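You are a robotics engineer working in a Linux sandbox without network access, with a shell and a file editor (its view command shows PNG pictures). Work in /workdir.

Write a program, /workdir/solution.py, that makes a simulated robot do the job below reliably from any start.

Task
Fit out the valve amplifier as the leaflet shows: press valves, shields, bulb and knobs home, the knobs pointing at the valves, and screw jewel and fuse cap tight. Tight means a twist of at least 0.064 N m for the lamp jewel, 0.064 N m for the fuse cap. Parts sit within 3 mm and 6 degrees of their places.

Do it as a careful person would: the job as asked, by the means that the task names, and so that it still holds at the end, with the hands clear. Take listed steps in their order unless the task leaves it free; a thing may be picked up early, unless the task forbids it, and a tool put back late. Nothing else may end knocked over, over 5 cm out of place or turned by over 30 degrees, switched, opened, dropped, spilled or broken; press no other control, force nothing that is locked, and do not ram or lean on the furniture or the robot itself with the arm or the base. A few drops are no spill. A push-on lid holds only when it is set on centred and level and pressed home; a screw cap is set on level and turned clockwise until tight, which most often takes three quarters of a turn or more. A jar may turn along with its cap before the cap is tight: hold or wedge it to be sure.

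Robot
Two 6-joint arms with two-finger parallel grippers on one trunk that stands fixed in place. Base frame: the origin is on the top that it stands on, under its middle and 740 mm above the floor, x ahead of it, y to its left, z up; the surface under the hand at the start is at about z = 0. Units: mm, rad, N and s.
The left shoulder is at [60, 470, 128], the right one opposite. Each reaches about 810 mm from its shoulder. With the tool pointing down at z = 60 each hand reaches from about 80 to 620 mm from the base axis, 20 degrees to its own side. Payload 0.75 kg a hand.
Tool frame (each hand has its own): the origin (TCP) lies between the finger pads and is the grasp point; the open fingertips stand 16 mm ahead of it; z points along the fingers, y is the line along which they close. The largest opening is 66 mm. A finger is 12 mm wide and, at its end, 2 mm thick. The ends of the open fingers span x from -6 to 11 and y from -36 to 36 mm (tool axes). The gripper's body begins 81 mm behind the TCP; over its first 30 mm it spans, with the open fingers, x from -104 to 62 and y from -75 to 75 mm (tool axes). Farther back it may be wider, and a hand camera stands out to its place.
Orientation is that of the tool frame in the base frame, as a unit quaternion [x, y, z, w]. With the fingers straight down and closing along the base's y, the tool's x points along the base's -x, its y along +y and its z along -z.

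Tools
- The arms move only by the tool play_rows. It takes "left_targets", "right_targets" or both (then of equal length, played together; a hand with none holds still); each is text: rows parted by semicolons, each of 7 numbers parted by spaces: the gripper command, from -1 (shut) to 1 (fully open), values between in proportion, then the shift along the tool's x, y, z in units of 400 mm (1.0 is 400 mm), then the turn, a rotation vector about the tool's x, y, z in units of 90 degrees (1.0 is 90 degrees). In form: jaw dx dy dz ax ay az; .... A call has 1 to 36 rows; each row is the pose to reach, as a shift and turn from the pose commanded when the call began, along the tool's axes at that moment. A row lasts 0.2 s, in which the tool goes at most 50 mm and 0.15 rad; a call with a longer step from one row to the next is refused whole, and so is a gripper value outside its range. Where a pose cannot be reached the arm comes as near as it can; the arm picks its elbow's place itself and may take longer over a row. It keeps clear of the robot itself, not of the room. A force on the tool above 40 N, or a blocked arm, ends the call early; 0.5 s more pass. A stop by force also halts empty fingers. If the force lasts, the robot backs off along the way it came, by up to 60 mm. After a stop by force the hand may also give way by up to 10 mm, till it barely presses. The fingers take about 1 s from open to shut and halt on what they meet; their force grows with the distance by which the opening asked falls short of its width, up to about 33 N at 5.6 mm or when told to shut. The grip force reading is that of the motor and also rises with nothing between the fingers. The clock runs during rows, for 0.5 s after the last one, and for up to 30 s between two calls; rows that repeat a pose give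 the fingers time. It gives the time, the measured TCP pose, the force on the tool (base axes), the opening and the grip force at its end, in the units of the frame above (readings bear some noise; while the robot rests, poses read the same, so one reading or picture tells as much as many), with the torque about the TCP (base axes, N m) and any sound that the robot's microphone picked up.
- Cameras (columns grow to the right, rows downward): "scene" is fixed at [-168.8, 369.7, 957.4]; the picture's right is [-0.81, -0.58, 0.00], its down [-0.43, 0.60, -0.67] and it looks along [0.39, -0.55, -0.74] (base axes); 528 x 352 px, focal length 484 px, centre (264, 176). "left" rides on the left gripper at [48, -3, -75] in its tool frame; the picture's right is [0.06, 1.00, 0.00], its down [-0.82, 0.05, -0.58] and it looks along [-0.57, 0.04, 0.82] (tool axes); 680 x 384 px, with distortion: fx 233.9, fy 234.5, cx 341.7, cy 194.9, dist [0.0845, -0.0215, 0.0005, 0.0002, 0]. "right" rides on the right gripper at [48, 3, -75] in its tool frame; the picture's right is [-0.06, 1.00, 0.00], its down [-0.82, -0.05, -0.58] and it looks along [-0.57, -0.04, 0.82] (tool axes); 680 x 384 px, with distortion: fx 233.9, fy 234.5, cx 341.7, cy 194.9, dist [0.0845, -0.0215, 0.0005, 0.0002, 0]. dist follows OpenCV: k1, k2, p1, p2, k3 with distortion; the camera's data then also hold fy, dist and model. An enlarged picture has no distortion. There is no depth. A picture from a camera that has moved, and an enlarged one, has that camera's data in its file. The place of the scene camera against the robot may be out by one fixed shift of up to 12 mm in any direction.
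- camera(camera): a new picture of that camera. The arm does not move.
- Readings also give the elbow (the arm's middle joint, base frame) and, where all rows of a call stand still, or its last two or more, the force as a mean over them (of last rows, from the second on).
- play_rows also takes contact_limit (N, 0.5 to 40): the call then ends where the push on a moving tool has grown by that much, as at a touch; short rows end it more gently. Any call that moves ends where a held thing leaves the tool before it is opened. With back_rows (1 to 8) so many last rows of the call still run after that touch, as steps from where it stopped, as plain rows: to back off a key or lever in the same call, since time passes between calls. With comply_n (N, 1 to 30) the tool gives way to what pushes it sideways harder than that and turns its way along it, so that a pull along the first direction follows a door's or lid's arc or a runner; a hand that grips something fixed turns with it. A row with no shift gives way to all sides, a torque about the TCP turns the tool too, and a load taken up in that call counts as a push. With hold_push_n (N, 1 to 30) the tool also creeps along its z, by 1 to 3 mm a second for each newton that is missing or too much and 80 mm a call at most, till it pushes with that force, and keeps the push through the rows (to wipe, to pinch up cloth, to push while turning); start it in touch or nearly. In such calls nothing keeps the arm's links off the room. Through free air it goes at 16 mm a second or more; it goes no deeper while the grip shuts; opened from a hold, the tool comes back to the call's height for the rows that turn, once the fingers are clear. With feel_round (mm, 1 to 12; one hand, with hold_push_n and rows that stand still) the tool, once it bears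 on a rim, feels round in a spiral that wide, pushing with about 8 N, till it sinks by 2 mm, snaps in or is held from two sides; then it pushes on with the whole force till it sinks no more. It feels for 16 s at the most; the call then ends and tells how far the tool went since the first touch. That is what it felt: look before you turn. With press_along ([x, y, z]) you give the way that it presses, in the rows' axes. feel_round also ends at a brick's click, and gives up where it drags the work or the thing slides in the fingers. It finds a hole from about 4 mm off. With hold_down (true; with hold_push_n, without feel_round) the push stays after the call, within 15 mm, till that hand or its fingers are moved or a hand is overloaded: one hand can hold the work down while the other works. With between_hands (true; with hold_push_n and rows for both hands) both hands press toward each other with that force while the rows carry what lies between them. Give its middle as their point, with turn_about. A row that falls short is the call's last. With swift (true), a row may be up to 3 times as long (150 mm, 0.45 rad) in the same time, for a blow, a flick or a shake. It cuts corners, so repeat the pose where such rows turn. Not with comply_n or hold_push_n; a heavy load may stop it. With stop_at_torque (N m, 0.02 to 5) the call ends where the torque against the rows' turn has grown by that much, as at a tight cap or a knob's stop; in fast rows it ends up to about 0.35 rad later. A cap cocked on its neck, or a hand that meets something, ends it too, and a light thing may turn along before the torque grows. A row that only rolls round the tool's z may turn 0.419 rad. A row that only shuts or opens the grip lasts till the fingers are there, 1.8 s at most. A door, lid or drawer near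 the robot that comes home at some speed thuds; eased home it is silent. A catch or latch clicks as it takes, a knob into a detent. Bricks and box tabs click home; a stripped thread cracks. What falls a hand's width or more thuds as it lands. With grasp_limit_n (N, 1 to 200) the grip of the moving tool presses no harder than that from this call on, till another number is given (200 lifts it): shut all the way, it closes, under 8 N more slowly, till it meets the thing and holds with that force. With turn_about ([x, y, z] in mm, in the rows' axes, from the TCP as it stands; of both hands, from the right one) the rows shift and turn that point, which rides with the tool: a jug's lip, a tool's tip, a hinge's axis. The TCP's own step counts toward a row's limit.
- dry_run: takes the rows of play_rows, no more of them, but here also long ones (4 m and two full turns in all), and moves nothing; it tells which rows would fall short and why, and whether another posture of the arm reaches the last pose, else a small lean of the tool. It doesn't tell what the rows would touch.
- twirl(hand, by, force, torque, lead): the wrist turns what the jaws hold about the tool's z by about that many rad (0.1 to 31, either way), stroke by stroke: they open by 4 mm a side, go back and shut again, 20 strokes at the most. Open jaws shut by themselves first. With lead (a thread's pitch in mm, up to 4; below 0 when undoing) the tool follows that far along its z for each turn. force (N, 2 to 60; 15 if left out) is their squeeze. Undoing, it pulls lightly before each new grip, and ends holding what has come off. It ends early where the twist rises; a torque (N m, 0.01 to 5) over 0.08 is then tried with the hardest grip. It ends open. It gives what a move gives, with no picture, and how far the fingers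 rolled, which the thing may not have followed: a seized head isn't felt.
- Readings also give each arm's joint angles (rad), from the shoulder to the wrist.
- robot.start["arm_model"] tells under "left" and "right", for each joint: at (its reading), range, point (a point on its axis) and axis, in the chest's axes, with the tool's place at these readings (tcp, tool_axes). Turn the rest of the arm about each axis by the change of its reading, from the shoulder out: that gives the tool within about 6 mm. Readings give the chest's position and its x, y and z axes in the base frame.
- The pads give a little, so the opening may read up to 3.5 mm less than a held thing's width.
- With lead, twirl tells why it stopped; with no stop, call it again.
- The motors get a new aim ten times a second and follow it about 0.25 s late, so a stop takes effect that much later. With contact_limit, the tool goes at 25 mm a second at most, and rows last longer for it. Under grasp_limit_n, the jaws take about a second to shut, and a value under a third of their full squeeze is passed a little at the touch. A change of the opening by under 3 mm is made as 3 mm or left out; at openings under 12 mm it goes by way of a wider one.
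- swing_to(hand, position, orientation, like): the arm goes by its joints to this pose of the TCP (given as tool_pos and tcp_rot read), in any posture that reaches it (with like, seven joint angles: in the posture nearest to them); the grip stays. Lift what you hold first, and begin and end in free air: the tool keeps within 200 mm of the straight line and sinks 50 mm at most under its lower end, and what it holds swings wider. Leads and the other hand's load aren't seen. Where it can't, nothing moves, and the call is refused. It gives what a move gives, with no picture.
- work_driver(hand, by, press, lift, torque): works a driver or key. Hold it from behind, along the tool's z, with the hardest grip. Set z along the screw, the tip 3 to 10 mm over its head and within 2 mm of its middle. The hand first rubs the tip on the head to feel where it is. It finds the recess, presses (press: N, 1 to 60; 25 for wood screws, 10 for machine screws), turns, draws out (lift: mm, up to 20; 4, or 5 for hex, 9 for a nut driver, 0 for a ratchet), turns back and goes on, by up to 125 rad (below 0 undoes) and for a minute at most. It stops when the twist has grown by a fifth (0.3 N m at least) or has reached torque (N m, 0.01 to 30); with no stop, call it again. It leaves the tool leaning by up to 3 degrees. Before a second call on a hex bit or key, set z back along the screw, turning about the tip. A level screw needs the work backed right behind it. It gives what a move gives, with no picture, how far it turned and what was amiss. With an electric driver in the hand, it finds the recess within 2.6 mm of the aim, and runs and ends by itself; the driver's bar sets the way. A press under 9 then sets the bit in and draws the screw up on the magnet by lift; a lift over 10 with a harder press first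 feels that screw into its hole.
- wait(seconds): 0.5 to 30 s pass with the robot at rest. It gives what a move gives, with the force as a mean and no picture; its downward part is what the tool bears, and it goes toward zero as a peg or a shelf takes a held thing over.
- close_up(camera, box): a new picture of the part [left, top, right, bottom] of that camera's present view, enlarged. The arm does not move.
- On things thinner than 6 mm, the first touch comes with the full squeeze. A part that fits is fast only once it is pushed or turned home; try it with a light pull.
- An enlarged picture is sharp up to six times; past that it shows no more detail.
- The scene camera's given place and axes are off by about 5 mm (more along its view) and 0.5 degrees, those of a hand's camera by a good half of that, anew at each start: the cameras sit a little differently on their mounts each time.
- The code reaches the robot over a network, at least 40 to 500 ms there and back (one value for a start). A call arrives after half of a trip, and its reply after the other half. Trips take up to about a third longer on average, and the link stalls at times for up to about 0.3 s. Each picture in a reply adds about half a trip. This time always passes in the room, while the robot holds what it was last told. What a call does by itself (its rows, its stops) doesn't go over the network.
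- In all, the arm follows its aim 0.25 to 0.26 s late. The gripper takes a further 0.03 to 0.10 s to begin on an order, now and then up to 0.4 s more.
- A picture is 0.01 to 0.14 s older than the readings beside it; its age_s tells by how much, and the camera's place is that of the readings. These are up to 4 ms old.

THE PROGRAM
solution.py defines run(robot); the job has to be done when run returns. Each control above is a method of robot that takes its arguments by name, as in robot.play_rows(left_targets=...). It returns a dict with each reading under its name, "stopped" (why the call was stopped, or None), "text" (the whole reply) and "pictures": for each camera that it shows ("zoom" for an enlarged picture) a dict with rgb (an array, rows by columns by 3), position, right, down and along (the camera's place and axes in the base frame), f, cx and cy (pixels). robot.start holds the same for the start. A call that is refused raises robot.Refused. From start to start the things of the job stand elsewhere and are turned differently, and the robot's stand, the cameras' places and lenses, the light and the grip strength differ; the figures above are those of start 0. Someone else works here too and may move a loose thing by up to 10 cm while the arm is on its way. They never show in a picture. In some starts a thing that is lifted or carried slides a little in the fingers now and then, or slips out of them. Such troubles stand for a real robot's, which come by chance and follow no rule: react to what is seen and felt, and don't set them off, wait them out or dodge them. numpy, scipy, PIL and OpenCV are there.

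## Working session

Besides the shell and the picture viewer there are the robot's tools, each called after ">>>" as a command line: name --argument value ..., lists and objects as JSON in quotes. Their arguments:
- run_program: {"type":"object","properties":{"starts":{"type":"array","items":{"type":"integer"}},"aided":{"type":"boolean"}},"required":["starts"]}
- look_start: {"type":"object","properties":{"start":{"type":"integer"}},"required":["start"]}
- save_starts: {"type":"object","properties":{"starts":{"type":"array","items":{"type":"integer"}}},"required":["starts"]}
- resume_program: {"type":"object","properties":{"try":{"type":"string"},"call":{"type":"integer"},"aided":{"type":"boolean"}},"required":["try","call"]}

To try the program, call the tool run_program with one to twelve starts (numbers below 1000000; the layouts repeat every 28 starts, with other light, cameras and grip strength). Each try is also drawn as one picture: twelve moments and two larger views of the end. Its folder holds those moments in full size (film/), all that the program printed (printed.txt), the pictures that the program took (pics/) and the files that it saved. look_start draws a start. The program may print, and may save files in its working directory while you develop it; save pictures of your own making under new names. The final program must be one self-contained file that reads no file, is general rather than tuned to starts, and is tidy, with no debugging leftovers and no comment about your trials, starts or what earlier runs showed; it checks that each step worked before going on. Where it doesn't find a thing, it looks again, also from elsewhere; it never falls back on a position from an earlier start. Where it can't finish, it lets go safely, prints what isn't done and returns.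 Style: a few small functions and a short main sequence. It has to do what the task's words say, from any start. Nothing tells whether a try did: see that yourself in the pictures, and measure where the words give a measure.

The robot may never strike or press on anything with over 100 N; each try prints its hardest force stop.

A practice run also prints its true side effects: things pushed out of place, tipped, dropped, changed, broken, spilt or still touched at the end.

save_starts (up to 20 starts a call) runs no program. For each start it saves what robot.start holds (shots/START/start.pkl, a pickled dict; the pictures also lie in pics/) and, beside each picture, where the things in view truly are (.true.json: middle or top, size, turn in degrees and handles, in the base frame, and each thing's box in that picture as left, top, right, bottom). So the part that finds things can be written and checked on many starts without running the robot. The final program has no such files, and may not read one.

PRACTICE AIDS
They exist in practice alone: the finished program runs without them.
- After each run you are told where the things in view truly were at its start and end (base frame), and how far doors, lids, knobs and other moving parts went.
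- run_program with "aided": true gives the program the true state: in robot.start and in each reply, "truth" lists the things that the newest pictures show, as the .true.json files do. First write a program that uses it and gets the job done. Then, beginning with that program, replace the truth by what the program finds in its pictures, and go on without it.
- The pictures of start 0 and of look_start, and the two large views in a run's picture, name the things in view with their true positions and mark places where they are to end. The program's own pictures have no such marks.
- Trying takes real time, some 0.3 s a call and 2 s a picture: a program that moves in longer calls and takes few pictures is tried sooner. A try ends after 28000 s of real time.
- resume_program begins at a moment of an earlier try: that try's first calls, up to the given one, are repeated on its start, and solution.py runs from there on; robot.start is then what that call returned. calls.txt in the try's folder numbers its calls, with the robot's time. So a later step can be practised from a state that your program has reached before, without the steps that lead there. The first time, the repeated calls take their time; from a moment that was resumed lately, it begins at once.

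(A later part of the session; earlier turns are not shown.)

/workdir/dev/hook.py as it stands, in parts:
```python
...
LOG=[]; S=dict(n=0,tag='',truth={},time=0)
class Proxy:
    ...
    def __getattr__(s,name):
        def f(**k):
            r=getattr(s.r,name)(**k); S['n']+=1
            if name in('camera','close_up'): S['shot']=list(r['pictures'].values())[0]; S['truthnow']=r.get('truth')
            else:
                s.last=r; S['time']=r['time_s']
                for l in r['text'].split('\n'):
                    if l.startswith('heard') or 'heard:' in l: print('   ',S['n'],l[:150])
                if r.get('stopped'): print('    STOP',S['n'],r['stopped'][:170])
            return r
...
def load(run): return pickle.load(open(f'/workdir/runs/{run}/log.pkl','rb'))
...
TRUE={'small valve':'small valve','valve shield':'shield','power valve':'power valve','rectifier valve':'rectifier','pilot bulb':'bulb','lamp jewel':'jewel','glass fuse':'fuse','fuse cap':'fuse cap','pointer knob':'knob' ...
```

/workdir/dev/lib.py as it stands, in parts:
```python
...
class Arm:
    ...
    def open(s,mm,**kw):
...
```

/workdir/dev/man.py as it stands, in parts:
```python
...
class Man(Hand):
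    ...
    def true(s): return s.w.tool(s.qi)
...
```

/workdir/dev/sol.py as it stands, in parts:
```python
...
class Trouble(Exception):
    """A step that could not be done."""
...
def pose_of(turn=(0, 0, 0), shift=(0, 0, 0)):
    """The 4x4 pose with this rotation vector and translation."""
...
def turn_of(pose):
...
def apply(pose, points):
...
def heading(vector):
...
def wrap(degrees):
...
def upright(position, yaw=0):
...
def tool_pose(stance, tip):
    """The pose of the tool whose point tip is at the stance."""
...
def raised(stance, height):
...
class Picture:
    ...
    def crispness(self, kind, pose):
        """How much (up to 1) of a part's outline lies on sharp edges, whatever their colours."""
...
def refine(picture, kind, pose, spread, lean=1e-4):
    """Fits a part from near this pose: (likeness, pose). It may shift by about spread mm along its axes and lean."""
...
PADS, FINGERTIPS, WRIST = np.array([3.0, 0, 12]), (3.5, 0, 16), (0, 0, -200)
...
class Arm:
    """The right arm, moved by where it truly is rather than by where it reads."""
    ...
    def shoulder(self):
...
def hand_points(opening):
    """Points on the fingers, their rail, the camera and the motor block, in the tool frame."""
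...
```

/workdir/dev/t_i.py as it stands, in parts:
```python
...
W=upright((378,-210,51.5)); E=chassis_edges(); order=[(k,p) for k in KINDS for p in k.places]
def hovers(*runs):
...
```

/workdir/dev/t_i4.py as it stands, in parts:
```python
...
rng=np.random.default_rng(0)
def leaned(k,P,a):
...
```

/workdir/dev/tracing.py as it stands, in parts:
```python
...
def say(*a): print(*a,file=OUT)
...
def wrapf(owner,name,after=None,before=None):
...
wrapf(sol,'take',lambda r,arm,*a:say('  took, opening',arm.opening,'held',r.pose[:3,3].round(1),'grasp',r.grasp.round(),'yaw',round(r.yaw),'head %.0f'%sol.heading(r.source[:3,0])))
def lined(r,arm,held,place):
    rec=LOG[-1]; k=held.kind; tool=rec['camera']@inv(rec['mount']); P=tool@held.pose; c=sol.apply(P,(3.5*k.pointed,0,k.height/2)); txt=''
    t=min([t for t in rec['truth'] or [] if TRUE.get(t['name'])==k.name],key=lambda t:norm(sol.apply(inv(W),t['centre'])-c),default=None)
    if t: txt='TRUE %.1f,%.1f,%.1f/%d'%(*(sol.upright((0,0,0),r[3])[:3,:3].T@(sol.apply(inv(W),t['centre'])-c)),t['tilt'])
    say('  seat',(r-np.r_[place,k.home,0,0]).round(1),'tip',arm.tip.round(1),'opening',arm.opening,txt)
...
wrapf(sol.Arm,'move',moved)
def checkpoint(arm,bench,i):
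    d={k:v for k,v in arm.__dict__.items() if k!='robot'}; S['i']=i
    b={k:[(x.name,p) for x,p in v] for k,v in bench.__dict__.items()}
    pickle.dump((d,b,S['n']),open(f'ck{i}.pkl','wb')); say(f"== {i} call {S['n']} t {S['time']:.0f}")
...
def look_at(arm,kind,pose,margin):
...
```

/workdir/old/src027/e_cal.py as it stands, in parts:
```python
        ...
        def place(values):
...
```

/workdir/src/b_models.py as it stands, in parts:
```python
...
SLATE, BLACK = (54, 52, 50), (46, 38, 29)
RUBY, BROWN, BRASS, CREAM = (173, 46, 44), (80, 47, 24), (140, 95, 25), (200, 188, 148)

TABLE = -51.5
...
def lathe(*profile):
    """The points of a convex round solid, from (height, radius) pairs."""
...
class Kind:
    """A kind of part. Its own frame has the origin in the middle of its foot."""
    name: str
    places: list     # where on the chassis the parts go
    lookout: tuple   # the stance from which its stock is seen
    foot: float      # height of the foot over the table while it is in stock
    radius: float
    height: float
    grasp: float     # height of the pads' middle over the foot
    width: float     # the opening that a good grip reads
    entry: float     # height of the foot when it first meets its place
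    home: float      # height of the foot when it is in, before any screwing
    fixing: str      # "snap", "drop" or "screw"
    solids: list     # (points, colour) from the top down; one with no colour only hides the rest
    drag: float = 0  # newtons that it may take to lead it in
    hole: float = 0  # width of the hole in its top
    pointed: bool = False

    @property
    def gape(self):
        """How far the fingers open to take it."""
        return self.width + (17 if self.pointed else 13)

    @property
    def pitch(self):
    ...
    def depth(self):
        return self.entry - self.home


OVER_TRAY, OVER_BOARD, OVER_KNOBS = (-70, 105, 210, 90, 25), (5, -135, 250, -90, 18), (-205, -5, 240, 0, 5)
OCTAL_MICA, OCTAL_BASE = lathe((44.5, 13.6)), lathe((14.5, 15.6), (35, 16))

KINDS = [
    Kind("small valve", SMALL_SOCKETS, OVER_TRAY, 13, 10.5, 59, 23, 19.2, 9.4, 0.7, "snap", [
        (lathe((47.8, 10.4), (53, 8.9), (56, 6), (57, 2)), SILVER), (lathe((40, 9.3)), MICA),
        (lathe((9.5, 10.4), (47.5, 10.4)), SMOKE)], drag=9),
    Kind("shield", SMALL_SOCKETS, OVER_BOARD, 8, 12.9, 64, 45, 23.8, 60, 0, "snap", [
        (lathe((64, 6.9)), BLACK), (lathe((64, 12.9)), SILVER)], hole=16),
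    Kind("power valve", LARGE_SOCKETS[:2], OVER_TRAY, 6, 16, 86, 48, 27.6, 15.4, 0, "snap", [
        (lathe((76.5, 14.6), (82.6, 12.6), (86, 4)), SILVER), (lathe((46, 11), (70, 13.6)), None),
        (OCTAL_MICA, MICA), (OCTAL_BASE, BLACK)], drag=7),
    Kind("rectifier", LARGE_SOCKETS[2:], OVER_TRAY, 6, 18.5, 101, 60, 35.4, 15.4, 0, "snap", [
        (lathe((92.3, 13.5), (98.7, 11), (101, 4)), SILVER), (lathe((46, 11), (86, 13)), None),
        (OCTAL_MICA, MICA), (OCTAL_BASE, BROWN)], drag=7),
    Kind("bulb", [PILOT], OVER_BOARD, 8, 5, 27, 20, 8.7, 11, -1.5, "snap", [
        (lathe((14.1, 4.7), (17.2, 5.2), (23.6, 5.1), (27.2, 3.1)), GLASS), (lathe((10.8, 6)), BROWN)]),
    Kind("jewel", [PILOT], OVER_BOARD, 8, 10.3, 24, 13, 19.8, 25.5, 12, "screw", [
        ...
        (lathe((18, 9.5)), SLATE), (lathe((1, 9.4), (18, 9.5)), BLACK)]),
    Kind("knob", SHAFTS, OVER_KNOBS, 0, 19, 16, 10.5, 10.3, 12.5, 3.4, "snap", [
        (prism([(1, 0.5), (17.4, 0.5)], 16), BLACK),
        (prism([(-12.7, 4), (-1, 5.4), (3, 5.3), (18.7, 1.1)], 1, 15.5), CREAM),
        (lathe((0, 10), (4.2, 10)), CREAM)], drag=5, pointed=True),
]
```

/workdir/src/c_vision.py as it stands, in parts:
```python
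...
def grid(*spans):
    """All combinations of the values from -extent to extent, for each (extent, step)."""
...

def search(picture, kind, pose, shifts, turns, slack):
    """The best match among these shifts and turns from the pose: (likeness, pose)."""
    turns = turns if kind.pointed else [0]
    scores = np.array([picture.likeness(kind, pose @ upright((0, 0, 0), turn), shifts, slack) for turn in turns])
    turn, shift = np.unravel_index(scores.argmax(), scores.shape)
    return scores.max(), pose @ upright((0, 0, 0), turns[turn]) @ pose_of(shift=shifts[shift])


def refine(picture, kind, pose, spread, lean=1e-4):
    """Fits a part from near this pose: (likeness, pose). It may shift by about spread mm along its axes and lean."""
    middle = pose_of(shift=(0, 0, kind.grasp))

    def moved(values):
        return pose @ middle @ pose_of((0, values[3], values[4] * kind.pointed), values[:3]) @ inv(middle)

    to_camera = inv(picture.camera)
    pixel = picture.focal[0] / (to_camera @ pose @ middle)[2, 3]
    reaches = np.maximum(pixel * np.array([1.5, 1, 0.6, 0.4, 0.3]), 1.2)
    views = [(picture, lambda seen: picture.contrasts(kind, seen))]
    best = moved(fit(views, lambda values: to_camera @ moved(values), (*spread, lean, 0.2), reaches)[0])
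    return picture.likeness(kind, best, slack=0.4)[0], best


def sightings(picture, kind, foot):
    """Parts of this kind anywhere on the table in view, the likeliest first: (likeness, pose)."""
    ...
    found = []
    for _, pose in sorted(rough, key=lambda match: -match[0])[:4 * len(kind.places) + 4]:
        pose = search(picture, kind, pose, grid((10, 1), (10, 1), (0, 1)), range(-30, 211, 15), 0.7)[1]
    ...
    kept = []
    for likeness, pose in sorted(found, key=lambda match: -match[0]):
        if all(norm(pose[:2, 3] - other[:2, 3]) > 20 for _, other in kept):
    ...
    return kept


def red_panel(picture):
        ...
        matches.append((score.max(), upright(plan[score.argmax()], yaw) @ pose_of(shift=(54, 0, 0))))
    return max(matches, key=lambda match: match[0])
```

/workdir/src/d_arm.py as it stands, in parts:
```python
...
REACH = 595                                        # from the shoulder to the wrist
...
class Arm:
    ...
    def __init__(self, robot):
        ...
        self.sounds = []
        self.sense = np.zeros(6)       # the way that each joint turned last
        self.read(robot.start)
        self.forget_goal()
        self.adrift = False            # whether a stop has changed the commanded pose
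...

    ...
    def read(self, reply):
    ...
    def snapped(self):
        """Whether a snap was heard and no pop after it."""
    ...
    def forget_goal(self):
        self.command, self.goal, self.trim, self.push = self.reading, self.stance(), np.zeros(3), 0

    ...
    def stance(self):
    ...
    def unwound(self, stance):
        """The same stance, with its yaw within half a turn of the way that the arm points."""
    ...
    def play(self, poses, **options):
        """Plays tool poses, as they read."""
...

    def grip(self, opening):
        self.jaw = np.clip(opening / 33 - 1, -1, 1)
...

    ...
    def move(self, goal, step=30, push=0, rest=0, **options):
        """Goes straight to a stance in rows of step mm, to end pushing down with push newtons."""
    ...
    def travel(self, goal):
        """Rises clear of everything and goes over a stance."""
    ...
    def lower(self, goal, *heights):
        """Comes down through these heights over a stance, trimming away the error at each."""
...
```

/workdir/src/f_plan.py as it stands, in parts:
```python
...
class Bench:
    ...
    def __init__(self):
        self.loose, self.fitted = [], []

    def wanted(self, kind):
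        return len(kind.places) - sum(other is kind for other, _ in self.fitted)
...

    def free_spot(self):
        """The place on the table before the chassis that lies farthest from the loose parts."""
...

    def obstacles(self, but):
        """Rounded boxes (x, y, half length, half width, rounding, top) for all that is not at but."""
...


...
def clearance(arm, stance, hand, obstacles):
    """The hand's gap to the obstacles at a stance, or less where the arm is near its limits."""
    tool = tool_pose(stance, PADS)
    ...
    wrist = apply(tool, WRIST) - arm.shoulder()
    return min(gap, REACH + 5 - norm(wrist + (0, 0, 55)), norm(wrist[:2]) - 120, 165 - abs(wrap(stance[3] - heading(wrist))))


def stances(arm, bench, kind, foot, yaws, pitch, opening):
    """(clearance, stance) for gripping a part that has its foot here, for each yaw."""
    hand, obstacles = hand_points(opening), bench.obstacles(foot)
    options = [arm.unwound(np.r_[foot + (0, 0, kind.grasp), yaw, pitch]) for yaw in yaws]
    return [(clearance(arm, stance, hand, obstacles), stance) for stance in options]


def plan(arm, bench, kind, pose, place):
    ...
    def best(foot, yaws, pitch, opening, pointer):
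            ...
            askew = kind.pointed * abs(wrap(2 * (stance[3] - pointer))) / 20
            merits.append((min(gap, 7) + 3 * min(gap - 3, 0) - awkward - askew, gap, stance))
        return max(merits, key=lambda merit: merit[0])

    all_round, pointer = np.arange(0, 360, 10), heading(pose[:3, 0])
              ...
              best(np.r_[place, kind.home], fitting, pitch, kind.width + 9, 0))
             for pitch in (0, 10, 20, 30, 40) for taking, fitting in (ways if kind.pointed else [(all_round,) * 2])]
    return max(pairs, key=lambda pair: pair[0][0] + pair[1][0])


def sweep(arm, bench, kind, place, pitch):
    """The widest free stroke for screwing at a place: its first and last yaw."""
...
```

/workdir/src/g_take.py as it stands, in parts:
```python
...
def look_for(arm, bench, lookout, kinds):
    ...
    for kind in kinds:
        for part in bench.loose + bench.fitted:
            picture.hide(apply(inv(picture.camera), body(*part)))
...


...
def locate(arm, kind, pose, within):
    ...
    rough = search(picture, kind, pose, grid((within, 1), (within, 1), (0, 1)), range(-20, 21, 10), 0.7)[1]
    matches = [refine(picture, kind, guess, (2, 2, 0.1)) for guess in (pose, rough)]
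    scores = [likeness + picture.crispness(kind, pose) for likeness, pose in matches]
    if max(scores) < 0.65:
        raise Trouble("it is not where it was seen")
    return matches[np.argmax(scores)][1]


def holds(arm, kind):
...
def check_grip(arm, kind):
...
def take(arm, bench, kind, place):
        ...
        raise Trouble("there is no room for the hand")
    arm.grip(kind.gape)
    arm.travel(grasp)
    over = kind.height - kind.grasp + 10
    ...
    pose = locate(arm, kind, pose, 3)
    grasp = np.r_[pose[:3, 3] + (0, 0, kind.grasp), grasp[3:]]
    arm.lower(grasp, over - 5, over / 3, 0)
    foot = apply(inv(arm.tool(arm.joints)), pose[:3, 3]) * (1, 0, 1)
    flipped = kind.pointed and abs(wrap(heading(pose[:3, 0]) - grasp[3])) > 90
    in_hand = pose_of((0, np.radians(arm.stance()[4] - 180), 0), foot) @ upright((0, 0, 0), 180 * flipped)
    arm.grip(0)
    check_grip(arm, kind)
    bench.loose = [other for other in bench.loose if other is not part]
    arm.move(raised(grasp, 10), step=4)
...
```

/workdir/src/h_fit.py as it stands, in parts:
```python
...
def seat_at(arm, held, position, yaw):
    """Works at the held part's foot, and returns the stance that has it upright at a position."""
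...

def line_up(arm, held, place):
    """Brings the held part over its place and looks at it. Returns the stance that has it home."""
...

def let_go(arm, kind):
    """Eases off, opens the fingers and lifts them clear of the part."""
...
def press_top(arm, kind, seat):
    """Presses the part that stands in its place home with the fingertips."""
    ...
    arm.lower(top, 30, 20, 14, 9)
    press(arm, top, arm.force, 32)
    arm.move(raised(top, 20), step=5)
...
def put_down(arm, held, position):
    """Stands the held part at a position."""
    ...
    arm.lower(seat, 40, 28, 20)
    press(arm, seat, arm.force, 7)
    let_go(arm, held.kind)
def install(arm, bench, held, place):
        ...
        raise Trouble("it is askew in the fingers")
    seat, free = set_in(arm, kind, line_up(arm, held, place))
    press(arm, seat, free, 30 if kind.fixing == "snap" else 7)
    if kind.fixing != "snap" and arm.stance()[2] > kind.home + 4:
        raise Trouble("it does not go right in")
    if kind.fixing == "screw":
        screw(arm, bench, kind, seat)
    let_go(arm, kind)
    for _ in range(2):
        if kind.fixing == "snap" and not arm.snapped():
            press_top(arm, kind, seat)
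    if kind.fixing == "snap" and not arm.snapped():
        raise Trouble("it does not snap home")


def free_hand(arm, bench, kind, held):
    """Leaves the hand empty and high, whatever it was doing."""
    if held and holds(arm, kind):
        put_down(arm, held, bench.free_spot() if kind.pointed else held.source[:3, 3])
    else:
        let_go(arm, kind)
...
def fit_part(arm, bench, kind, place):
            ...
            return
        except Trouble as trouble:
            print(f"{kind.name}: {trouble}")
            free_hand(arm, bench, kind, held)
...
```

>>> resume_program --try "028_start41" --call 371 --aided true

```text
start 41: the program ran to its end; ended at 676 s after 202 calls; force stops 0; side effects: none; picture: runs/031_start41/film.png
truly, at the start (base frame, mm): glass fuse middle [329.0, -455.0, 24.0], turned -88.0 degrees; small valve middle [261.0, 19.0, 43.0], turned -100.0 degrees; valve shield middle [221.0, -512.0, 40.0], turned -88.0 degrees; small valve middle [345.0, 4.0, 43.0], turned -100.0 degrees; valve shield middle [301.0, -510.0, 40.0], turned -88.0 degrees; small valve middle [429.0, -11.0, 43.0], turned -100.0 degrees; valve shield middle [381.0, -507.0, 40.0], turned -88.0 degrees; power valve middle [271.0, 72.0, 49.0], turned -100.0 degrees; power valve middle [355.0, 57.0, 49.0], turned -100.0 degrees; rectifier valve middle [438.0, 42.0, 57.0], turned -100.0 degrees; lamp jewel middle [269.0, -457.0, 20.0], turned -88.0 degrees; fuse cap middle [389.0, -453.0, 17.0], turned -88.0 degrees; pointer knob middle [279.0, -206.0, 8.0], turned -33.0 degrees; pointer knob middle [239.0, -134.0, 8.0], turned -143.0 degrees; pointer knob middle [220.0, -208.0, 8.0], turned -52.0 degrees; pointer knob middle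 [186.0, -264.0, 8.0], turned -1.0 degrees
truly, at the end (base frame, mm): glass fuse middle [329.0, -455.0, 24.0], turned -88.0 degrees; valve shield middle [378.0, -176.0, 83.0], turned -41.0 degrees; valve shield middle [378.0, -84.0, 83.0], turned -40.0 degrees; valve shield middle [378.0, -130.0, 83.0], turned -41.0 degrees; power valve middle [379.0, -228.0, 95.0], turned -131.0 degrees; power valve middle [379.0, -280.0, 94.0], turned -120.0 degrees; rectifier valve middle [378.0, -335.0, 102.0], turned -120.0 degrees; pilot bulb middle [209.0, -459.0, 21.0], turned -88.0 degrees; lamp jewel middle [269.0, -457.0, 20.0], turned -88.0 degrees; fuse cap middle [389.0, -453.0, 17.0], turned -88.0 degrees; pointer knob middle [279.0, -206.0, 8.0], turned -33.0 degrees; pointer knob middle [239.0, -134.0, 8.0], turned -143.0 degrees; pointer knob middle [220.0, -208.0, 8.0], turned -52.0 degrees; pointer knob middle [186.0, -264.0, 8.0], turned -1.0 degrees; pointer knob middle [171.0, -329.0, 8.0], turned -131.0 degrees; spares board middle [300.0, -483.0, 10.0], turned -88.0 degrees
'tilt': 0, 'foot_top_z': [0.0, 16.0]}, {'name': 'pointer knob', 'centre': [186.0, -264.0, 8.0], 'size': [19.0, 32.0, 16.0], 'yaw': -1.0, 'tilt': 0, 'foot_top_z': [0.0, 16.0]}]}
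{'stopped': None, 'text': 'every row is in reach', 'every row is in reach': '', 'truth': [{'name': 'glass fuse', 'centre': [329.0, -455.0, 24.0], 'size': [6.0, 6.0, 32.0], 'yaw': -88.0, 'tilt': 0, 'foot_top_z': [8.0, 40.0]}, {'name': 'small valve', 'centre': [378.0, -84.0, 82.0], 'size': [21.0, 20.0, 59.0], 'yaw': -121.0, 'tilt': 1, 'foot_top_z': [52.0, 112.0]}, {'name': 'valve shield', 'centre': [378.0, -176.0, 83.0], 'size': [24.0, 26.0, 63.0], 'yaw': -41.0, 'tilt': 0, 'foot_top_z': [52.0, 115.0]}, {'name': 'small valve', 'centre': [378.0, -130.0, 82.0], 'size': [21.0, 20.0, 59.0], 'yaw': -110.0, 'tilt': 0, 'foot_top_z': [52.0, 112.0]}, {'name': 'valve shield', 'centre': [378.0, -84.0, 83.0], 'size': [24.0, 26.0, 63.0], 'yaw': -40.0, 'tilt': 0, 'foot_top_z': [52.0, 115.0]}, {'name': 'small valve', 'centre': [378.0, -176.0, 82.0], 'size': [21.0, 20.0, 59.0], 'yaw': -130.0, 'tilt': 0, 'foot_top_z': [52.0, 112.0]}, {'name': 'valve shield', 'centre': [378.0, -130.0, 83.0], 'size': [24.0, 26.0, 63.0], 'yaw': -41.0, 'tilt': 0, 'foot_top_z': [52.0, 115.0]}, {'name': 'power valve', 'centre': [379.0, -228.0, 95.0], 'size': [32.0, 31.0, 85.0], 'yaw': -131.0, 'tilt': 1, 'foot_top_z': [51.0, 138.0]}, {'name': 'power valve', 'centre': [379.0, -280.0, 94.0], 'size': [32.0, 31.0, 85.0], 'yaw': -120.0, 'tilt': 1, 'foot_top_z': [51.0, 138.0]}, {'name': 'rectifier valve', 'centre': [378.0, -335.0, 102.0], 'size': [37.0, 37.0, 101.0], 'yaw': -120.0, 'tilt': 1, 'foot_top_z': [51.0, 153.0]}, {'name': 'lamp jewel', 'centre': [269.0, -457.0, 20.0], 'size': [20.0, 21.0, 24.0], 'yaw': -88.0, 'tilt': 0, 'foot_top_z': [8.0, 32.0]}, {'name': 'fuse cap', 'centre': [389.0, -453.0, 17.0], 'size': [19.0, 19.0, 18.0], 'yaw': -88.0, 'tilt': 0, 'foot_top_z': [8.0, 26.0]}, {'name': 'pointer knob', 'centre':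 [279.0, -206.0, 8.0], 'size': [19.0, 32.0, 16.0], 'yaw': -33.0, 'tilt': 0, 'foot_top_z': [0.0, 16.0]}, {'name': 'pointer knob', 'centre': [239.0, -134.0, 8.0], 'size': [19.0, 32.0, 16.0], 'yaw': -143.0, 'tilt': 0, 'foot_top_z': [0.0, 16.0]}, {'name': 'pointer knob', 'centre': [220.0, -208.0, 8.0], 'size': [19.0, 32.0, 16.0], 'yaw': -52.0, 'tilt': 0, 'foot_top_z': [0.0, 16.0]}, {'name': 'pointer knob', 'centre': [186.0, -264.0, 8.0], 'size': [19.0, 32.0, 16.0], 'yaw': -1.0, 'tilt': 0, 'foot_top_z': [0.0, 16.0]}]}
```

```bash
cd /workdir/dev && python - <<'EOF'
from hook import *
from sol import *
import glob,json
d,b,n=pickle.load(open('/workdir/runs/028_start41/ck9.pkl','rb')); arm=Arm.__new__(Arm); arm.__dict__.update(d); sh=arm.shoulder(); H=hand_points(22)
seen=set()
for pitch in (-10,0,10,20,30):
  for yaw in (0,-45,-90,60):
    out=pickle.load(open(f'/workdir/runs/031_start41/dry_{pitch}_{yaw}.pkl','rb')); s=''
    for x,t in out:
        ok=t.startswith('every')
        if not ok and t[:25] not in seen and len(seen)<3: seen.add(t[:25]); print(t)
        T=tool_pose(np.array([x,-249,-30,yaw,pitch],float),PADS); P=apply(T,H)-sh; w=apply(T,WRIST)-sh
        s+=' %s%d/%d'%('+' if ok else '-',norm(P[:,:2],axis=1).min(),norm(w[:2]))
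    print(pitch,yaw,s)
D=[]
for f in glob.glob('/workdir/shots/*/pics/*scene*.true.json')+glob.glob('/workdir/shots/*/*scene*.true.json'):
    T=json.load(open(f)); T=T if isinstance(T,list) else T.get('things',T)
    for t in T:
        if t['name'] in TRUE: D.append((round(np.hypot(t['centre'][0]-60,t['centre'][1]+470)),t['name'],f.split('/')[3]))
print(sorted(D)[:12])
EOF
```

```text
right hand would fall short: row 1 (row 1: the arm would meet the robot's body; short by 8.0 mm and 0.0 rad; no clear posture reaches the last pose from here; it does with the tool turned by [-0.262, 0.0, 0.052] rad about the base axes)
-10 0  -80/165 +90/175 +100/185 +110/195 +120/205 +130/215 +140/225 +150/235 +160/245 +170/255
-10 -45  -80/155 -88/165 +97/175 +106/185 +115/195 +125/205 +134/214 +143/224 +153/234 +163/244
-10 -90  -46/129 -56/139 -66/149 +76/159 +86/168 +96/178 +106/188 +116/198 +126/208 +136/218
-10 60  -70/152 -78/161 -87/171 +95/181 +104/190 +114/200 +123/210 +132/220 +142/229 +151/239
0 0  -64/129 -74/139 +84/149 +94/159 +104/169 +114/179 +124/189 +134/199 +144/209 +154/219
0 -45  -65/128 -74/138 -83/148 +92/158 +102/168 +111/178 +121/188 +130/198 +140/208 +150/218
0 -90  -46/126 -56/136 -66/146 +76/156 +86/166 +96/176 +106/186 +116/196 +126/206 +136/216
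0 60  -57/127 -65/137 -74/147 -83/157 +92/167 +102/177 +111/187 +121/197 +131/207 +140/217
10 0  -51/92 -61/102 -71/112 +81/122 +91/132 +101/142 +111/152 +121/162 +131/172 +141/182
10 -45  -51/107 -60/116 -70/126 -79/135 +89/145 +98/155 +108/165 +118/175 +128/184 +137/194
10 -90  -45/132 -55/142 -65/152 +75/161 +85/171 +95/181 +105/190 +115/200 +125/210 +135/220
10 60  -44/111 -53/120 -63/130 -72/140 +82/150 +92/160 +101/170 +111/180 +121/190 +131/200
20 0  -39/56 -49/66 -59/76 -69/86 -79/96 -89/106 +99/116 +109/126 +119/136 +129/146
20 -45  -39/96 -48/104 -58/112 -67/121 -77/130 +87/139 +97/148 +107/157 +117/167 +127/176
20 -90  -48/148 -57/156 -67/165 +77/174 +87/183 +97/192 +106/201 +116/211 +126/220 +136/229
20 60  -34/104 -43/113 -53/122 -63/131 +73/140 +83/150 +93/159 +103/169 +113/178 +123/188
30 0  -30/24 -40/33 -50/43 -60/53 -70/63 -80/73 -90/83 -100/92 -110/102 +120/112
30 -45  -28/97 -38/103 -48/109 -58/116 -68/123 -77/131 +87/139 +97/147 +107/155 +117/164
30 -90  -54/168 -63/176 -72/183 +81/191 +90/200 +100/208 +109/217 +119/225 +129/234 +139/243
30 60  -27/109 -37/116 -47/124 -57/132 -67/140 +77/148 +87/156 +97/165 +107/174 +117/183
[(143, 'valve shield', '16'), (145, 'valve shield', '9'), (149, 'pilot bulb', '13'), (155, 'valve shield', '19'), (166, 'valve shield', '13'), (175, 'pilot bulb', '8'), (180, 'valve shield', '5'), (182, 'pilot bulb', '3'), (182, 'valve shield', '4'), (183, 'valve shield', '6'), (183, 'valve shield', '8'), (185, 'pilot bulb', '1')]
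```

```bash
cd /workdir/dev && cat > t_i6.py <<'EOF'
from t_i4 import *
D={}
def score(p,k,g):
    l,Q=refine(p,k,g,(.7,.7,1.2),.1); return l+p.crispness(k,Q),Q
for run,i,j,r,k,P,tool,c,tc,t in hovers('028','027'):
    if 'start32' in run or k.height<50 or norm(tc-c)>10: continue
    p=pic(r); P2=upright(P[:3,3],heading(tool[:3,1])-90); T=upright(tc-(0,0,k.height/2),heading(tool[:3,1])-90)
    G=leaned(k,P2,rng.uniform(-10,10))
    s,Q=max((score(p,k,leaned(k,G,a)) for a in range(-15,16,3)),key=lambda m:m[0])
    d=inv(T)@Q; D.setdefault(k.name,[]).append([d[0,3],d[2,3],np.degrees(turn_of(d)[1]),s])
for n,v in D.items(): v=np.array(v); print(n,v.mean(0),v.std(0),'worst lean',np.sort(abs(v[:,2]))[-4:],'x',np.sort(abs(v[:,0]))[-4:])
L=load('030_start33')
for r in L:
    if r['tag']=='hover' and 'expected' in r:
        n,P=r['expected']; k=KIND[n]; p=pic(r)
        if k.height<50: continue
        s,Q=max((score(p,k,leaned(k,P,a)) for a in range(-15,16,3)),key=lambda m:m[0]); c=apply(W@Q,(0,0,k.height/2))
        print(n,'%.2f'%s,'tilt %.1f'%np.degrees(np.arccos(Q[2,2])),[(t['centre']-c,t['tilt']) for t in r['truth'] if TRUE.get(t['name'])==n and norm(t['centre']-c)<15])
EOF
time python t_i6.py
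```

```text
small valve [ 0.12 -0.43  0.11  1.01] [1.01 1.07 2.04 0.17] worst lean [4.41 5.3  7.61 8.47] x [1.42 2.38 3.61 3.69]
shield [ 0.13  0.96 -0.69  1.53] [0.97 0.47 0.8  0.09] worst lean [1.63 1.73 2.03 2.81] x [1.65 1.81 2.15 2.89]
power valve [ 0.55  0.45 -0.75  1.29] [0.54 0.88 1.06 0.14] worst lean [1.06 1.87 3.91 4.82] x [1.09 1.13 1.39 2.68]
rectifier [ 0.11 -0.28  0.44  1.25] [1.28 1.47 1.71 0.24] worst lean [1.38 2.92 3.33 4.96] x [1.33 2.15 2.18 2.99]
small valve 1.00 tilt 1.4 [(array([-0.38, -0.24, -0.5 ]), 1)]
small valve 0.94 tilt 9.2 [(array([-0.25, -0.29, -0.37]), 9)]
shield 1.56 tilt 0.3 [(array([ 0.58,  0.4 , -0.79]), 0)]
shield 1.65 tilt 2.1 [(array([ 0.25,  0.48, -1.06]), 2)]
power valve 1.18 tilt 0.3 [(array([-0.06,  0.22, -0.68]), 0)]
power valve 1.28 tilt 3.7 [(array([ 0.38,  0.73, -1.19]), 3)]
real	0m45.801s
user	0m43.720s
sys	0m2.200s
```

```bash
cd /workdir && cp -r src old/src_028 && python - <<'EOF'
import re
def sub(f,a,b,n=1):
    s=open(f).read(); assert s.count(a)>=1,(f,a); open(f,'w').write(s.replace(a,b) if n==0 else s.replace(a,b,n))
B='src/b_models.py'
sub(B,'''    drag: float = 0  # newtons that it may take to lead it in
    hole: float = 0  # width of the hole in its top
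''','''    force: float = 7  # newtons that it is pressed with at the most
    drag: float = 0   # newtons that it may take to lead it in
    hole: float = 0   # width of the hole in its top
''')
sub(B,'''    name: str
    places: list     # where on the chassis the parts go
    lookout: tuple   # the stance from which its stock is seen
    foot: float      # height of the foot over the table while it is in stock
    radius: float
    height: float
    grasp: float     # height of the pads' middle over the foot
    width: float     # the opening that a good grip reads
    entry: float     # height of the foot when it first meets its place
    home: float      # height of the foot when it is in, before any screwing
    fixing: str      # "snap", "drop" or "screw"
    solids: list     # (points''','''    name: str
    places: list      # where on the chassis the parts go
    lookout: tuple    # the stance from which its stock is seen
    foot: float       # height of the foot over the table while it is in stock
    radius: float
    height: float
    grasp: float      # height of the pads' middle over the foot
    width: float      # the opening that a good grip reads
    entry: float      # height of the foot when it first meets its place
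    home: float       # height of the foot when it is in, before any screwing
    fixing: str       # "snap", "drop" or "screw"
    solids: list      # (points''')
sub(B,'''        return self.entry - self.home
''','''        return self.entry - self.home

    @property
    def tall(self):
        """Whether a push on its foot easily swivels it between the fingers."""
        return self.height > 50

    def swivel(self, lean, turn=0):
        """Its motion when it leans and turns by these angles about the point between the pads."""
        return pose_of((0, lean, turn), (0, 0, self.grasp)) @ pose_of(shift=(0, 0, -self.grasp))
''')
sub(B,"SMOKE)], drag=9)","SMOKE)], force=24, drag=9)")
sub(B,"SILVER)], hole=16)","SILVER)], force=30, hole=16)")
sub(B,"BLACK)], drag=7)","BLACK)], force=30, drag=7)")
sub(B,"BROWN)], drag=7)","BROWN)], force=30, drag=7)")
sub(B,"(lathe((10.8, 6)), BROWN)]),","(lathe((10.8, 6)), BROWN)], force=22),")
sub(B,"19, 16, 10.5, 10.3,","19, 16, 12.5, 10.3,")
sub(B,"CREAM)], drag=5, pointed","CREAM)], force=26, drag=5, pointed")
sub(B,'''RUBY, BROWN, BRASS, CREAM = (173, 46, 44), (80, 47, 24), (140, 95, 25), (200, 188, 148)''','''RUBY, BROWN, CREAM = (173, 46, 44), (80, 47, 24), (200, 188, 148)''')

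C='src/c_vision.py'
sub(C,'''    middle = pose_of(shift=(0, 0, kind.grasp))

    def moved(values):
        return pose @ middle @ pose_of((0, values[3], values[4] * kind.pointed), values[:3]) @ inv(middle)

    to_camera = inv(picture.camera)
    pixel = picture.focal[0] / (to_camera @ pose @ middle)[2, 3]
''','''    def moved(values):
        return pose @ pose_of(shift=values[:3]) @ kind.swivel(values[3], values[4] * kind.pointed)

    to_camera = inv(picture.camera)
    pixel = picture.focal[0] / apply(to_camera @ pose, (0, 0, kind.grasp))[2]
''')
sub(C,'''def sightings(picture''','''def best_match(picture, kind, guesses, spread, lean=1e-4):
    """The best of the fits from these poses: (likeness plus crispness, pose)."""
    matches = [refine(picture, kind, guess, spread, lean) for guess in guesses]
    return max(((likeness + picture.crispness(kind, pose), pose) for likeness, pose in matches), key=score_of)


def sightings(picture''')
sub(C,'''def search(picture''','''def score_of(match):
    return match[0]


def search(picture''')
sub(C,"sorted(rough, key=lambda match: -match[0])","sorted(rough, key=score_of, reverse=True)")
sub(C,"sorted(found, key=lambda match: -match[0])","sorted(found, key=score_of, reverse=True)")
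sub(C,"max(matches, key=lambda match: match[0])","max(matches, key=score_of)")

D='src/d_arm.py'
sub(D,'''        self.sense = np.zeros(6)       # the way that each joint turned last
''','''        self.sense = np.zeros(6)       # the way that each joint turned last
        self.trim = np.zeros(3)        # the shift that makes up for the arm's error at this place
''')
sub(D,"self.command, self.goal, self.trim, self.push = self.reading, self.stance(), np.zeros(3), 0","self.command, self.goal, self.push = self.reading, self.stance(), 0")
sub(D,'''    def grip(self''','''    def feel(self):
        """Bears down lightly and feels round for a hole."""
        self.play([self.command] * 3, hold_push_n=5, feel_round=4, press_along=(-self.command[2, :3]).tolist())
        self.forget_goal()
        self.adrift = True

    def grip(self''')

F='src/f_plan.py'
sub(F,'''        self.loose, self.fitted = [], []
''','''        self.loose, self.fitted = [], []
        self.tried = []  # the stances in which the hand has gone for parts
''')
s=open(F).read(); a=s.index("    def free_spot"); b=s.index("    def obstacles"); s=s[:a]+s[b:]; open(F,'w').write(s)
sub(F,'''    """The hand's gap to the obstacles at a stance, or less where the arm is near its limits."""''','''    """The hand's gap to the obstacles and the arm's base at a stance, or less where the arm is near its limits."""''')
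sub(F,'''    return min(gap, REACH + 5 - norm(wrist + (0, 0, 55)), norm(wrist[:2]) - 120, 165 - abs(wrap(stance[3] - heading(wrist))))
''','''    to_base = norm((points - arm.shoulder())[..., :2], axis=2).min() - 86
    stretch, fold = REACH + 5 - norm(wrist + (0, 0, 55)), norm(wrist[:2] * (1, 0.63)) - 120
    return min(gap, to_base, stretch, fold, 165 - abs(wrap(stance[3] - heading(wrist))))
''')
sub(F,'''    options = [arm.unwound(np.r_[foot + (0, 0, kind.grasp), yaw, pitch]) for yaw in yaws]
''','''    height = kind.grasp + kind.pointed * abs(pitch) / 15  # leaning fingers must still clear a knob's skirt
    options = [arm.unwound(np.r_[foot + (0, 0, height), yaw, pitch]) for yaw in yaws]
''')
sub(F,'''            merits.append((min(gap, 7) + 3 * min(gap - 3, 0) - awkward - askew, gap, stance))
        return max(merits, key=lambda merit: merit[0])
''','''            failed = sum(norm((stance - other) / (10, 10, 10, 25, 8)) < 1 for other in bench.tried)
            merits.append((min(gap, 7) + 3 * min(gap - 3, 0) - awkward - askew - 2 * failed, gap, stance))
        return max(merits, key=score_of)
''')
sub(F,"for pitch in (0, 10, 20, 30, 40)","for pitch in range(-10, 41, 10)")
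sub(F,'''def sweep(''','''def free_spot(arm, bench, kind, yaw, pitch):
    """The place on the table before the chassis with the most room to stand a part on."""
    def room(spot):
        gap = stances(arm, bench, kind, spot, [yaw], pitch, kind.gape)[0][0]
        return min([gap + 45, 60] + [norm(spot - pose[:3, 3]) for _, pose in bench.loose])

    return max(grid((30, 30), (90, 30), (0, 1)) + (-180, 0, TABLE), key=room)


def sweep(''')

G='src/g_take.py'
sub(G,'''    matches = [refine(picture, kind, guess, (2, 2, 0.1)) for guess in (pose, rough)]
    scores = [likeness + picture.crispness(kind, pose) for likeness, pose in matches]
    if max(scores) < 0.65:
        raise Trouble("it is not where it was seen")
    return matches[np.argmax(scores)][1]
''','''    score, pose = best_match(picture, kind, (pose, rough), (2, 2, 0.1))
    if score < 0.65:
        raise Trouble("it is not where it was seen")
    return pose
''')
sub(G,'''    arm.grip(kind.gape)
''','''    bench.tried.append(grasp)
    arm.grip(kind.gape)
''')
sub(G,'''    grasp = np.r_[pose[:3, 3] + (0, 0, kind.grasp), grasp[3:]]
    arm.lower(grasp, over - 5, over / 3, 0)
''','''    grasp = np.r_[pose[:2, 3], grasp[2:]]
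    arm.lower(grasp, over - 5, over / 3, 0)
    if norm((arm.stance() - grasp)[:3]) > 6:
        raise Trouble("the hand does not get down to it")
    arm.grip(0)
    check_grip(arm, kind)
''')
sub(G,'''    arm.grip(0)
    check_grip(arm, kind)
    bench.loose''','''    bench.loose''')

H='src/h_fit.py'
s=open(H).read(); a=s.index("def line_up"); b=s.index("def let_go")
s=s[:a]+'''def look_in_hand(arm, held):
    """Finds how far a knob has slid across the fingers, or a tall part has swivelled between them."""
    kind = held.kind
    picture = arm.look_at(kind, arm.tool(arm.joints) @ held.pose, 25)
    tool = picture.camera @ inv(arm.mount)
    if kind.pointed:
        guess = search(picture, kind, tool @ held.pose, grid((8, 1), (0, 1), (0, 1)), [0], 0.7)[1]
        pose = refine(picture, kind, guess, (1.5, 0.7, 0.3))[1]
    else:
        guesses = [tool @ held.pose @ kind.swivel(lean) for lean in np.radians(range(-15, 16, 3))]
        pose = best_match(picture, kind, guesses, (0.7, 0.7, 1.2), 0.1)[1]
    held.pose = inv(tool) @ pose


def line_up(arm, held, place, missed):
    """Brings the held part over its place. Returns the stance that has it home."""
    kind = held.kind
    check_grip(arm, kind)
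    seat = seat_at(arm, held, (*place, kind.home), held.yaw)
    arm.travel(seat)
    check_grip(arm, kind)
    arm.lower(seat, kind.depth + 35, kind.depth + 20)
    check_grip(arm, kind)
    if kind.pointed or kind.tall and missed:
        look_in_hand(arm, held)
    return seat_at(arm, held, (*place, kind.home), held.yaw)


def lead_in(arm, kind, seat, missed):
    """Lowers the part gently. Returns the force that the arm reads in free air, or None if the part meets a rim."""
    arm.lower(seat, kind.depth + 13, kind.depth + 8, kind.depth + 3)
    free = arm.force
    if missed and kind.fixing == "snap" and not kind.tall:
        arm.feel()
        return free if norm(arm.goal[:3] - seat[:3]) < 6 else None
    while arm.stance()[2] - seat[2] > max(0.6 * kind.depth, kind.depth - 8) and not arm.snapped():
        if arm.force - free > kind.drag + 5 or arm.stopped or arm.goal[2] < seat[2] - 10:
            return None
        arm.move(raised(arm.goal, -1.5))
    return free


def press(arm, level, free, most):
    """Goes on down to this level, pushing harder as it resists, until there is a snap or most newtons."""
    for _ in range(30):
        load, height = arm.force - free, arm.stance()[2]
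        if arm.snapped() or load > most - 2 or height < level - 7:
            return
        if load > 3 and most > 10:
            arm.move(raised(arm.goal, min(height - 2 - arm.goal[2], 0)), step=2, push=min(load + 3, most))
        else:
            arm.move(raised(arm.goal, -10 if arm.goal[2] > level + 22 else -3 if most > 10 else -1.5), step=3)
        if arm.stopped:
            return


def set_in(arm, held, place):
    """Brings the part into its place, trying round about where it meets a rim. Returns the stance of that place."""
    kind = held.kind
    asides = [(0, 0), (0, 0), (1.5, 0), (-1.5, 0), (0, 1.5), (0, -1.5), (3, 0), (-3, 0)]
    for misses, (forward, left) in enumerate(asides):
        seat = line_up(arm, held, place, misses > 0)
        seat[:3] += apply(upright((0, 0, 0), seat[3]), (forward, left, 0))
        free = lead_in(arm, kind, seat, misses > 0)
        if free is not None:
            press(arm, seat[2], free, kind.force)
            off = arm.stance() - seat
            slid = off[2] < -5 and norm(off[:2]) < 2.5
            if arm.snapped() or slid or kind.fixing != "snap" and off[2] < 4:
                return seat
        arm.move(raised(arm.goal, seat[2] + kind.depth + 10 - arm.goal[2]), step=5)
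    raise Trouble("it does not go into its place")


'''+s[b:]
open(H,'w').write(s)
sub(H,"press(arm, top, arm.force, 32)","press(arm, top[2], arm.force, 32)")
sub(H,"press(arm, seat, arm.force, 7)","press(arm, seat[2], arm.force, 7)")
sub(H,'''    seat, free = set_in(arm, kind, line_up(arm, held, place))
    press(arm, seat, free, 30 if kind.fixing == "snap" else 7)
    if kind.fixing != "snap" and arm.stance()[2] > kind.home + 4:
        raise Trouble("it does not go right in")
''','''    seat = set_in(arm, held, place)
''')
sub(H,'''    for _ in range(2):
        if kind.fixing == "snap" and not arm.snapped():
            press_top(arm, kind, seat)
    if kind.fixing == "snap" and not arm.snapped():
        raise Trouble("it does not snap home")
''','''    if kind.fixing == "snap" and not arm.snapped():
        press_top(arm, kind, seat)
        if not arm.snapped():
            raise Trouble("it does not snap home")
''')
sub(H,'''    if held and holds(arm, kind):
        put_down(arm, held, bench.free_spot() if kind.pointed else held.source[:3, 3])
''','''    arm.adrift = True
    if held and holds(arm, kind):
        put_down(arm, held, free_spot(arm, bench, kind, *held.grasp[3:]) if kind.pointed else held.source[:3, 3])
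''')
sub(H,'''        except Trouble as trouble:
            print(f"{kind''','''        except (Trouble, arm.robot.Refused) as trouble:
            print(f"{kind''')

T='dev/tracing.py'
sub(T,'''def lined(r,arm,held,place):
    rec=LOG[-1];''','''def lined(r,arm,held,place,missed):
    if LOG[-1]['n']!=S['n']:
        if 'truth' not in arm.robot.start or not S.get('hover',1): return say('  seat',(r-np.r_[place,held.kind.home,0,0]).round(1))
        arm.look_at(held.kind,arm.tool(arm.joints)@held.pose,25)
    rec=LOG[-1];''')
sub(T,"3.5*k.pointed","3.1*k.pointed")
sub(T,"if t: txt=","if t and norm(sol.apply(inv(W),t['centre'])-c)<25: txt=")
sub(T,"b={k:[(x.name,p) for x,p in v] for k,v in bench.__dict__.items()}","b={k:[(x.name,p) for x,p in v] for k,v in bench.__dict__.items() if k!='tried'}")
sub(T,"def checkpoint(","""wrapf(sol.Arm,'grip',lambda r,arm,o:say('    grip',o,'err',(arm.stance()-arm.goal)[:3].round(1),'o',arm.opening) if o==0 and S['tag']=='take' else 0)
wrapf(sol.Arm,'feel',lambda r,arm:say('    FEEL',arm.stance().round(1)))
def checkpoint(""")
sub('dev/hook.py',"if l.startswith('heard') or 'heard:' in l:","if 'heard:' in l or not l.startswith(('left','right_','right joints','time_s','chest','stopped','the right tool went')):")
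sub('dev/hook.py',"if r.get('stopped'): print","if r.get('stopped') and 'it sank' not in r['stopped']: print")
EOF
python dev/build.py; cp dev/full.py solution.py; cd dev; python t_plan.py 2>&1 | tail -30; cat t_plan.py
```

```text
1083 lines
0: s0(7,13) s0(7,8) s10(7,10) s0(39,13) s0(38,8) s0(21,8) p0(22,9) p10(18,9) r20(20,8) b10(25,7) j20(47,9)[ 63. -67.] f0(20,6) f20(8,13)[ 66. -49.] k0(8,12)a0 k0(41,12)a0 k0(34,12)a0 k0(55,8)a0 k30(7,12)a40 31
1: s0(7,13) s0(7,8) s-10(5,10) s0(33,13) s0(38,8) s0(34,8) p0(16,9) p10(9,9) r30(26,11) b10(23,7) j20(14,9)[ 63. -67.] f0(7,6) f30(10,14)[ 86. -69.] k0(12,12)a0 k0(53,12)a0 k0(62,12)a0 k0(8,8)a-10 k10(6,11)a0 39
12: s0(8,13) s0(8,8) s10(8,10) s0(33,13) s0(36,8) s0(32,8) p10(26,13) p20(23,10) r30(36,11) b10(33,7) j20(31,9)[ 62. -68.] f0(11,6) f20(10,13)[ 65. -50.] k0(42,12)a0 k0(47,12)a0 k0(41,12)a0 k30(7,12)a-40 k30(4,12)a40 48
13: s0(9,13) s0(9,8) s10(10,10) s0(38,13) s0(35,8) s0(27,8) p10(17,13) p20(22,10) r30(32,11) b10(7,7) j20(27,9)[ 62. -68.] f0(29,6) f20(21,12)[ 65. -50.] k0(29,12)a0 k0(40,12)a0 k0(16,12)a0 k0(17,8)a0 k40(6,12)a-20 31
14: s0(9,13) s0(9,8) s10(9,10) s0(34,13) s0(27,8) s0(39,8) p0(21,9) p10(19,9) r30(37,11) b10(24,7) j20(49,9)[ 63. -67.] f0(8,6) f20(9,13)[ 66. -49.] k0(40,12)a-0 k0(51,12)a0 k0(9,12)a10 k10(21,12)a-0 k30(3,12)a40 27
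17: s0(9,13) s10(13,10) s20(11,12) s0(16,13) s0(38,8) s0(34,8) p10(11,13) p20(10,10) r40(25,10) b10(41,7) j20(37,9)[ 63. -67.] f10(19,13) f20(7,13)[ 66. -49.] k0(40,12)a-0 k0(42,12)a0 k0(9,12)a0 k0(7,8)a10 k10(21,11)a0 40
2: s0(9,13) s0(9,8) s0(8,8) s0(33,13) s0(35,8) s0(29,8) p0(24,9) p10(18,9) r20(36,8) b10(25,7) j20(23,9)[ 63. -67.] f0(17,6) f20(8,13)[ 66. -49.] k0(26,12)a-0 k0(46,12)a0 k0(27,12)a0 k20(12,12)a0 k20(11,11)a0 34
3: s0(7,13) s0(7,8) s20(12,12) s0(38,13) s0(36,8) s0(32,8) p10(26,13) p20(29,10) r30(16,11) b10(22,7) j20(32,9)[ 62. -68.] f10(9,13) f20(8,13)[ 65. -50.] k0(17,12)a-0 k0(36,12)a0 k0(34,12)a0 k30(7,12)a-10 k30(5,12)a-40 34
5: s0(9,13) s0(9,8) s10(10,10) s0(29,13) s0(36,8) s0(36,8) p0(21,9) p10(19,9) r20(6,8) b10(24,7) j20(38,9)[ 63. -67.] f0(38,6) f20(68,13)[ 66. -49.] k0(34,12)a0 k0(22,12)a0 k10(9,12)a0 k0(10,8)a10 k0(38,8)a0 42
7: s0(8,13) s0(8,8) s10(7,10) s0(38,13) s0(23,8) s0(34,8) p0(8,9) p10(7,9) r30(32,11) b10(12,7) j20(7,9)[ 63. -67.] f0(8,6) f30(8,14)[ 86. -69.] k0(52,12)a-0 k0(35,12)a0 k10(23,12)a0 k0(7,8)a10 k20(7,11)a40 37
9: s0(8,13) s0(8,8) s0(8,8) s0(34,13) s0(35,8) s-10(15,7) p0(7,9) p10(18,9) r20(20,8) b10(10,7) j20(19,9)[ 63. -67.] f0(13,6) f20(14,13)[ 66. -49.] k0(58,12)a0 k0(18,12)a-0 k0(41,12)a0 k0(38,8)a0 k10(11,11)a0 42
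from hook import *
from sol import *
B=pickle.load(open('/workdir/dev/bench.pkl','rb'))
for s,(ch,parts) in B.items():
    class R: start=pickle.load(open(f'/workdir/shots/{s}/start.pkl','rb'))
    arm=Arm(R); arm.chassis=ch; b=Bench(); b.loose=[(KIND[n],p) for n,p in parts]; out=f'{s}:'; t=time.time()
    for k in KINDS:
        for pl in k.places:
            ws=[(plan(arm,b,*part,pl),part) for part in b.loose if part[0] is k]; (a,c),part=max(ws,key=lambda w:w[0][0][0]+w[0][1][0])
            out+=' %s%d(%.0f,%.0f)'%(k.name[0],a[2][4],a[1],c[1])+('a%.0f'%(wrap(2*(a[2][3]-heading(part[1][:3,0])))/2) if k.pointed else '')
            b.loose=[o for o in b.loose if o is not part]; b.fitted.append((k,upright((*pl,k.home))))
            if k.fixing=='screw': out+=str(np.round(sweep(arm,b,k,pl,a[2][4])))
    print(out,round(time.time()-t),flush=True)
```

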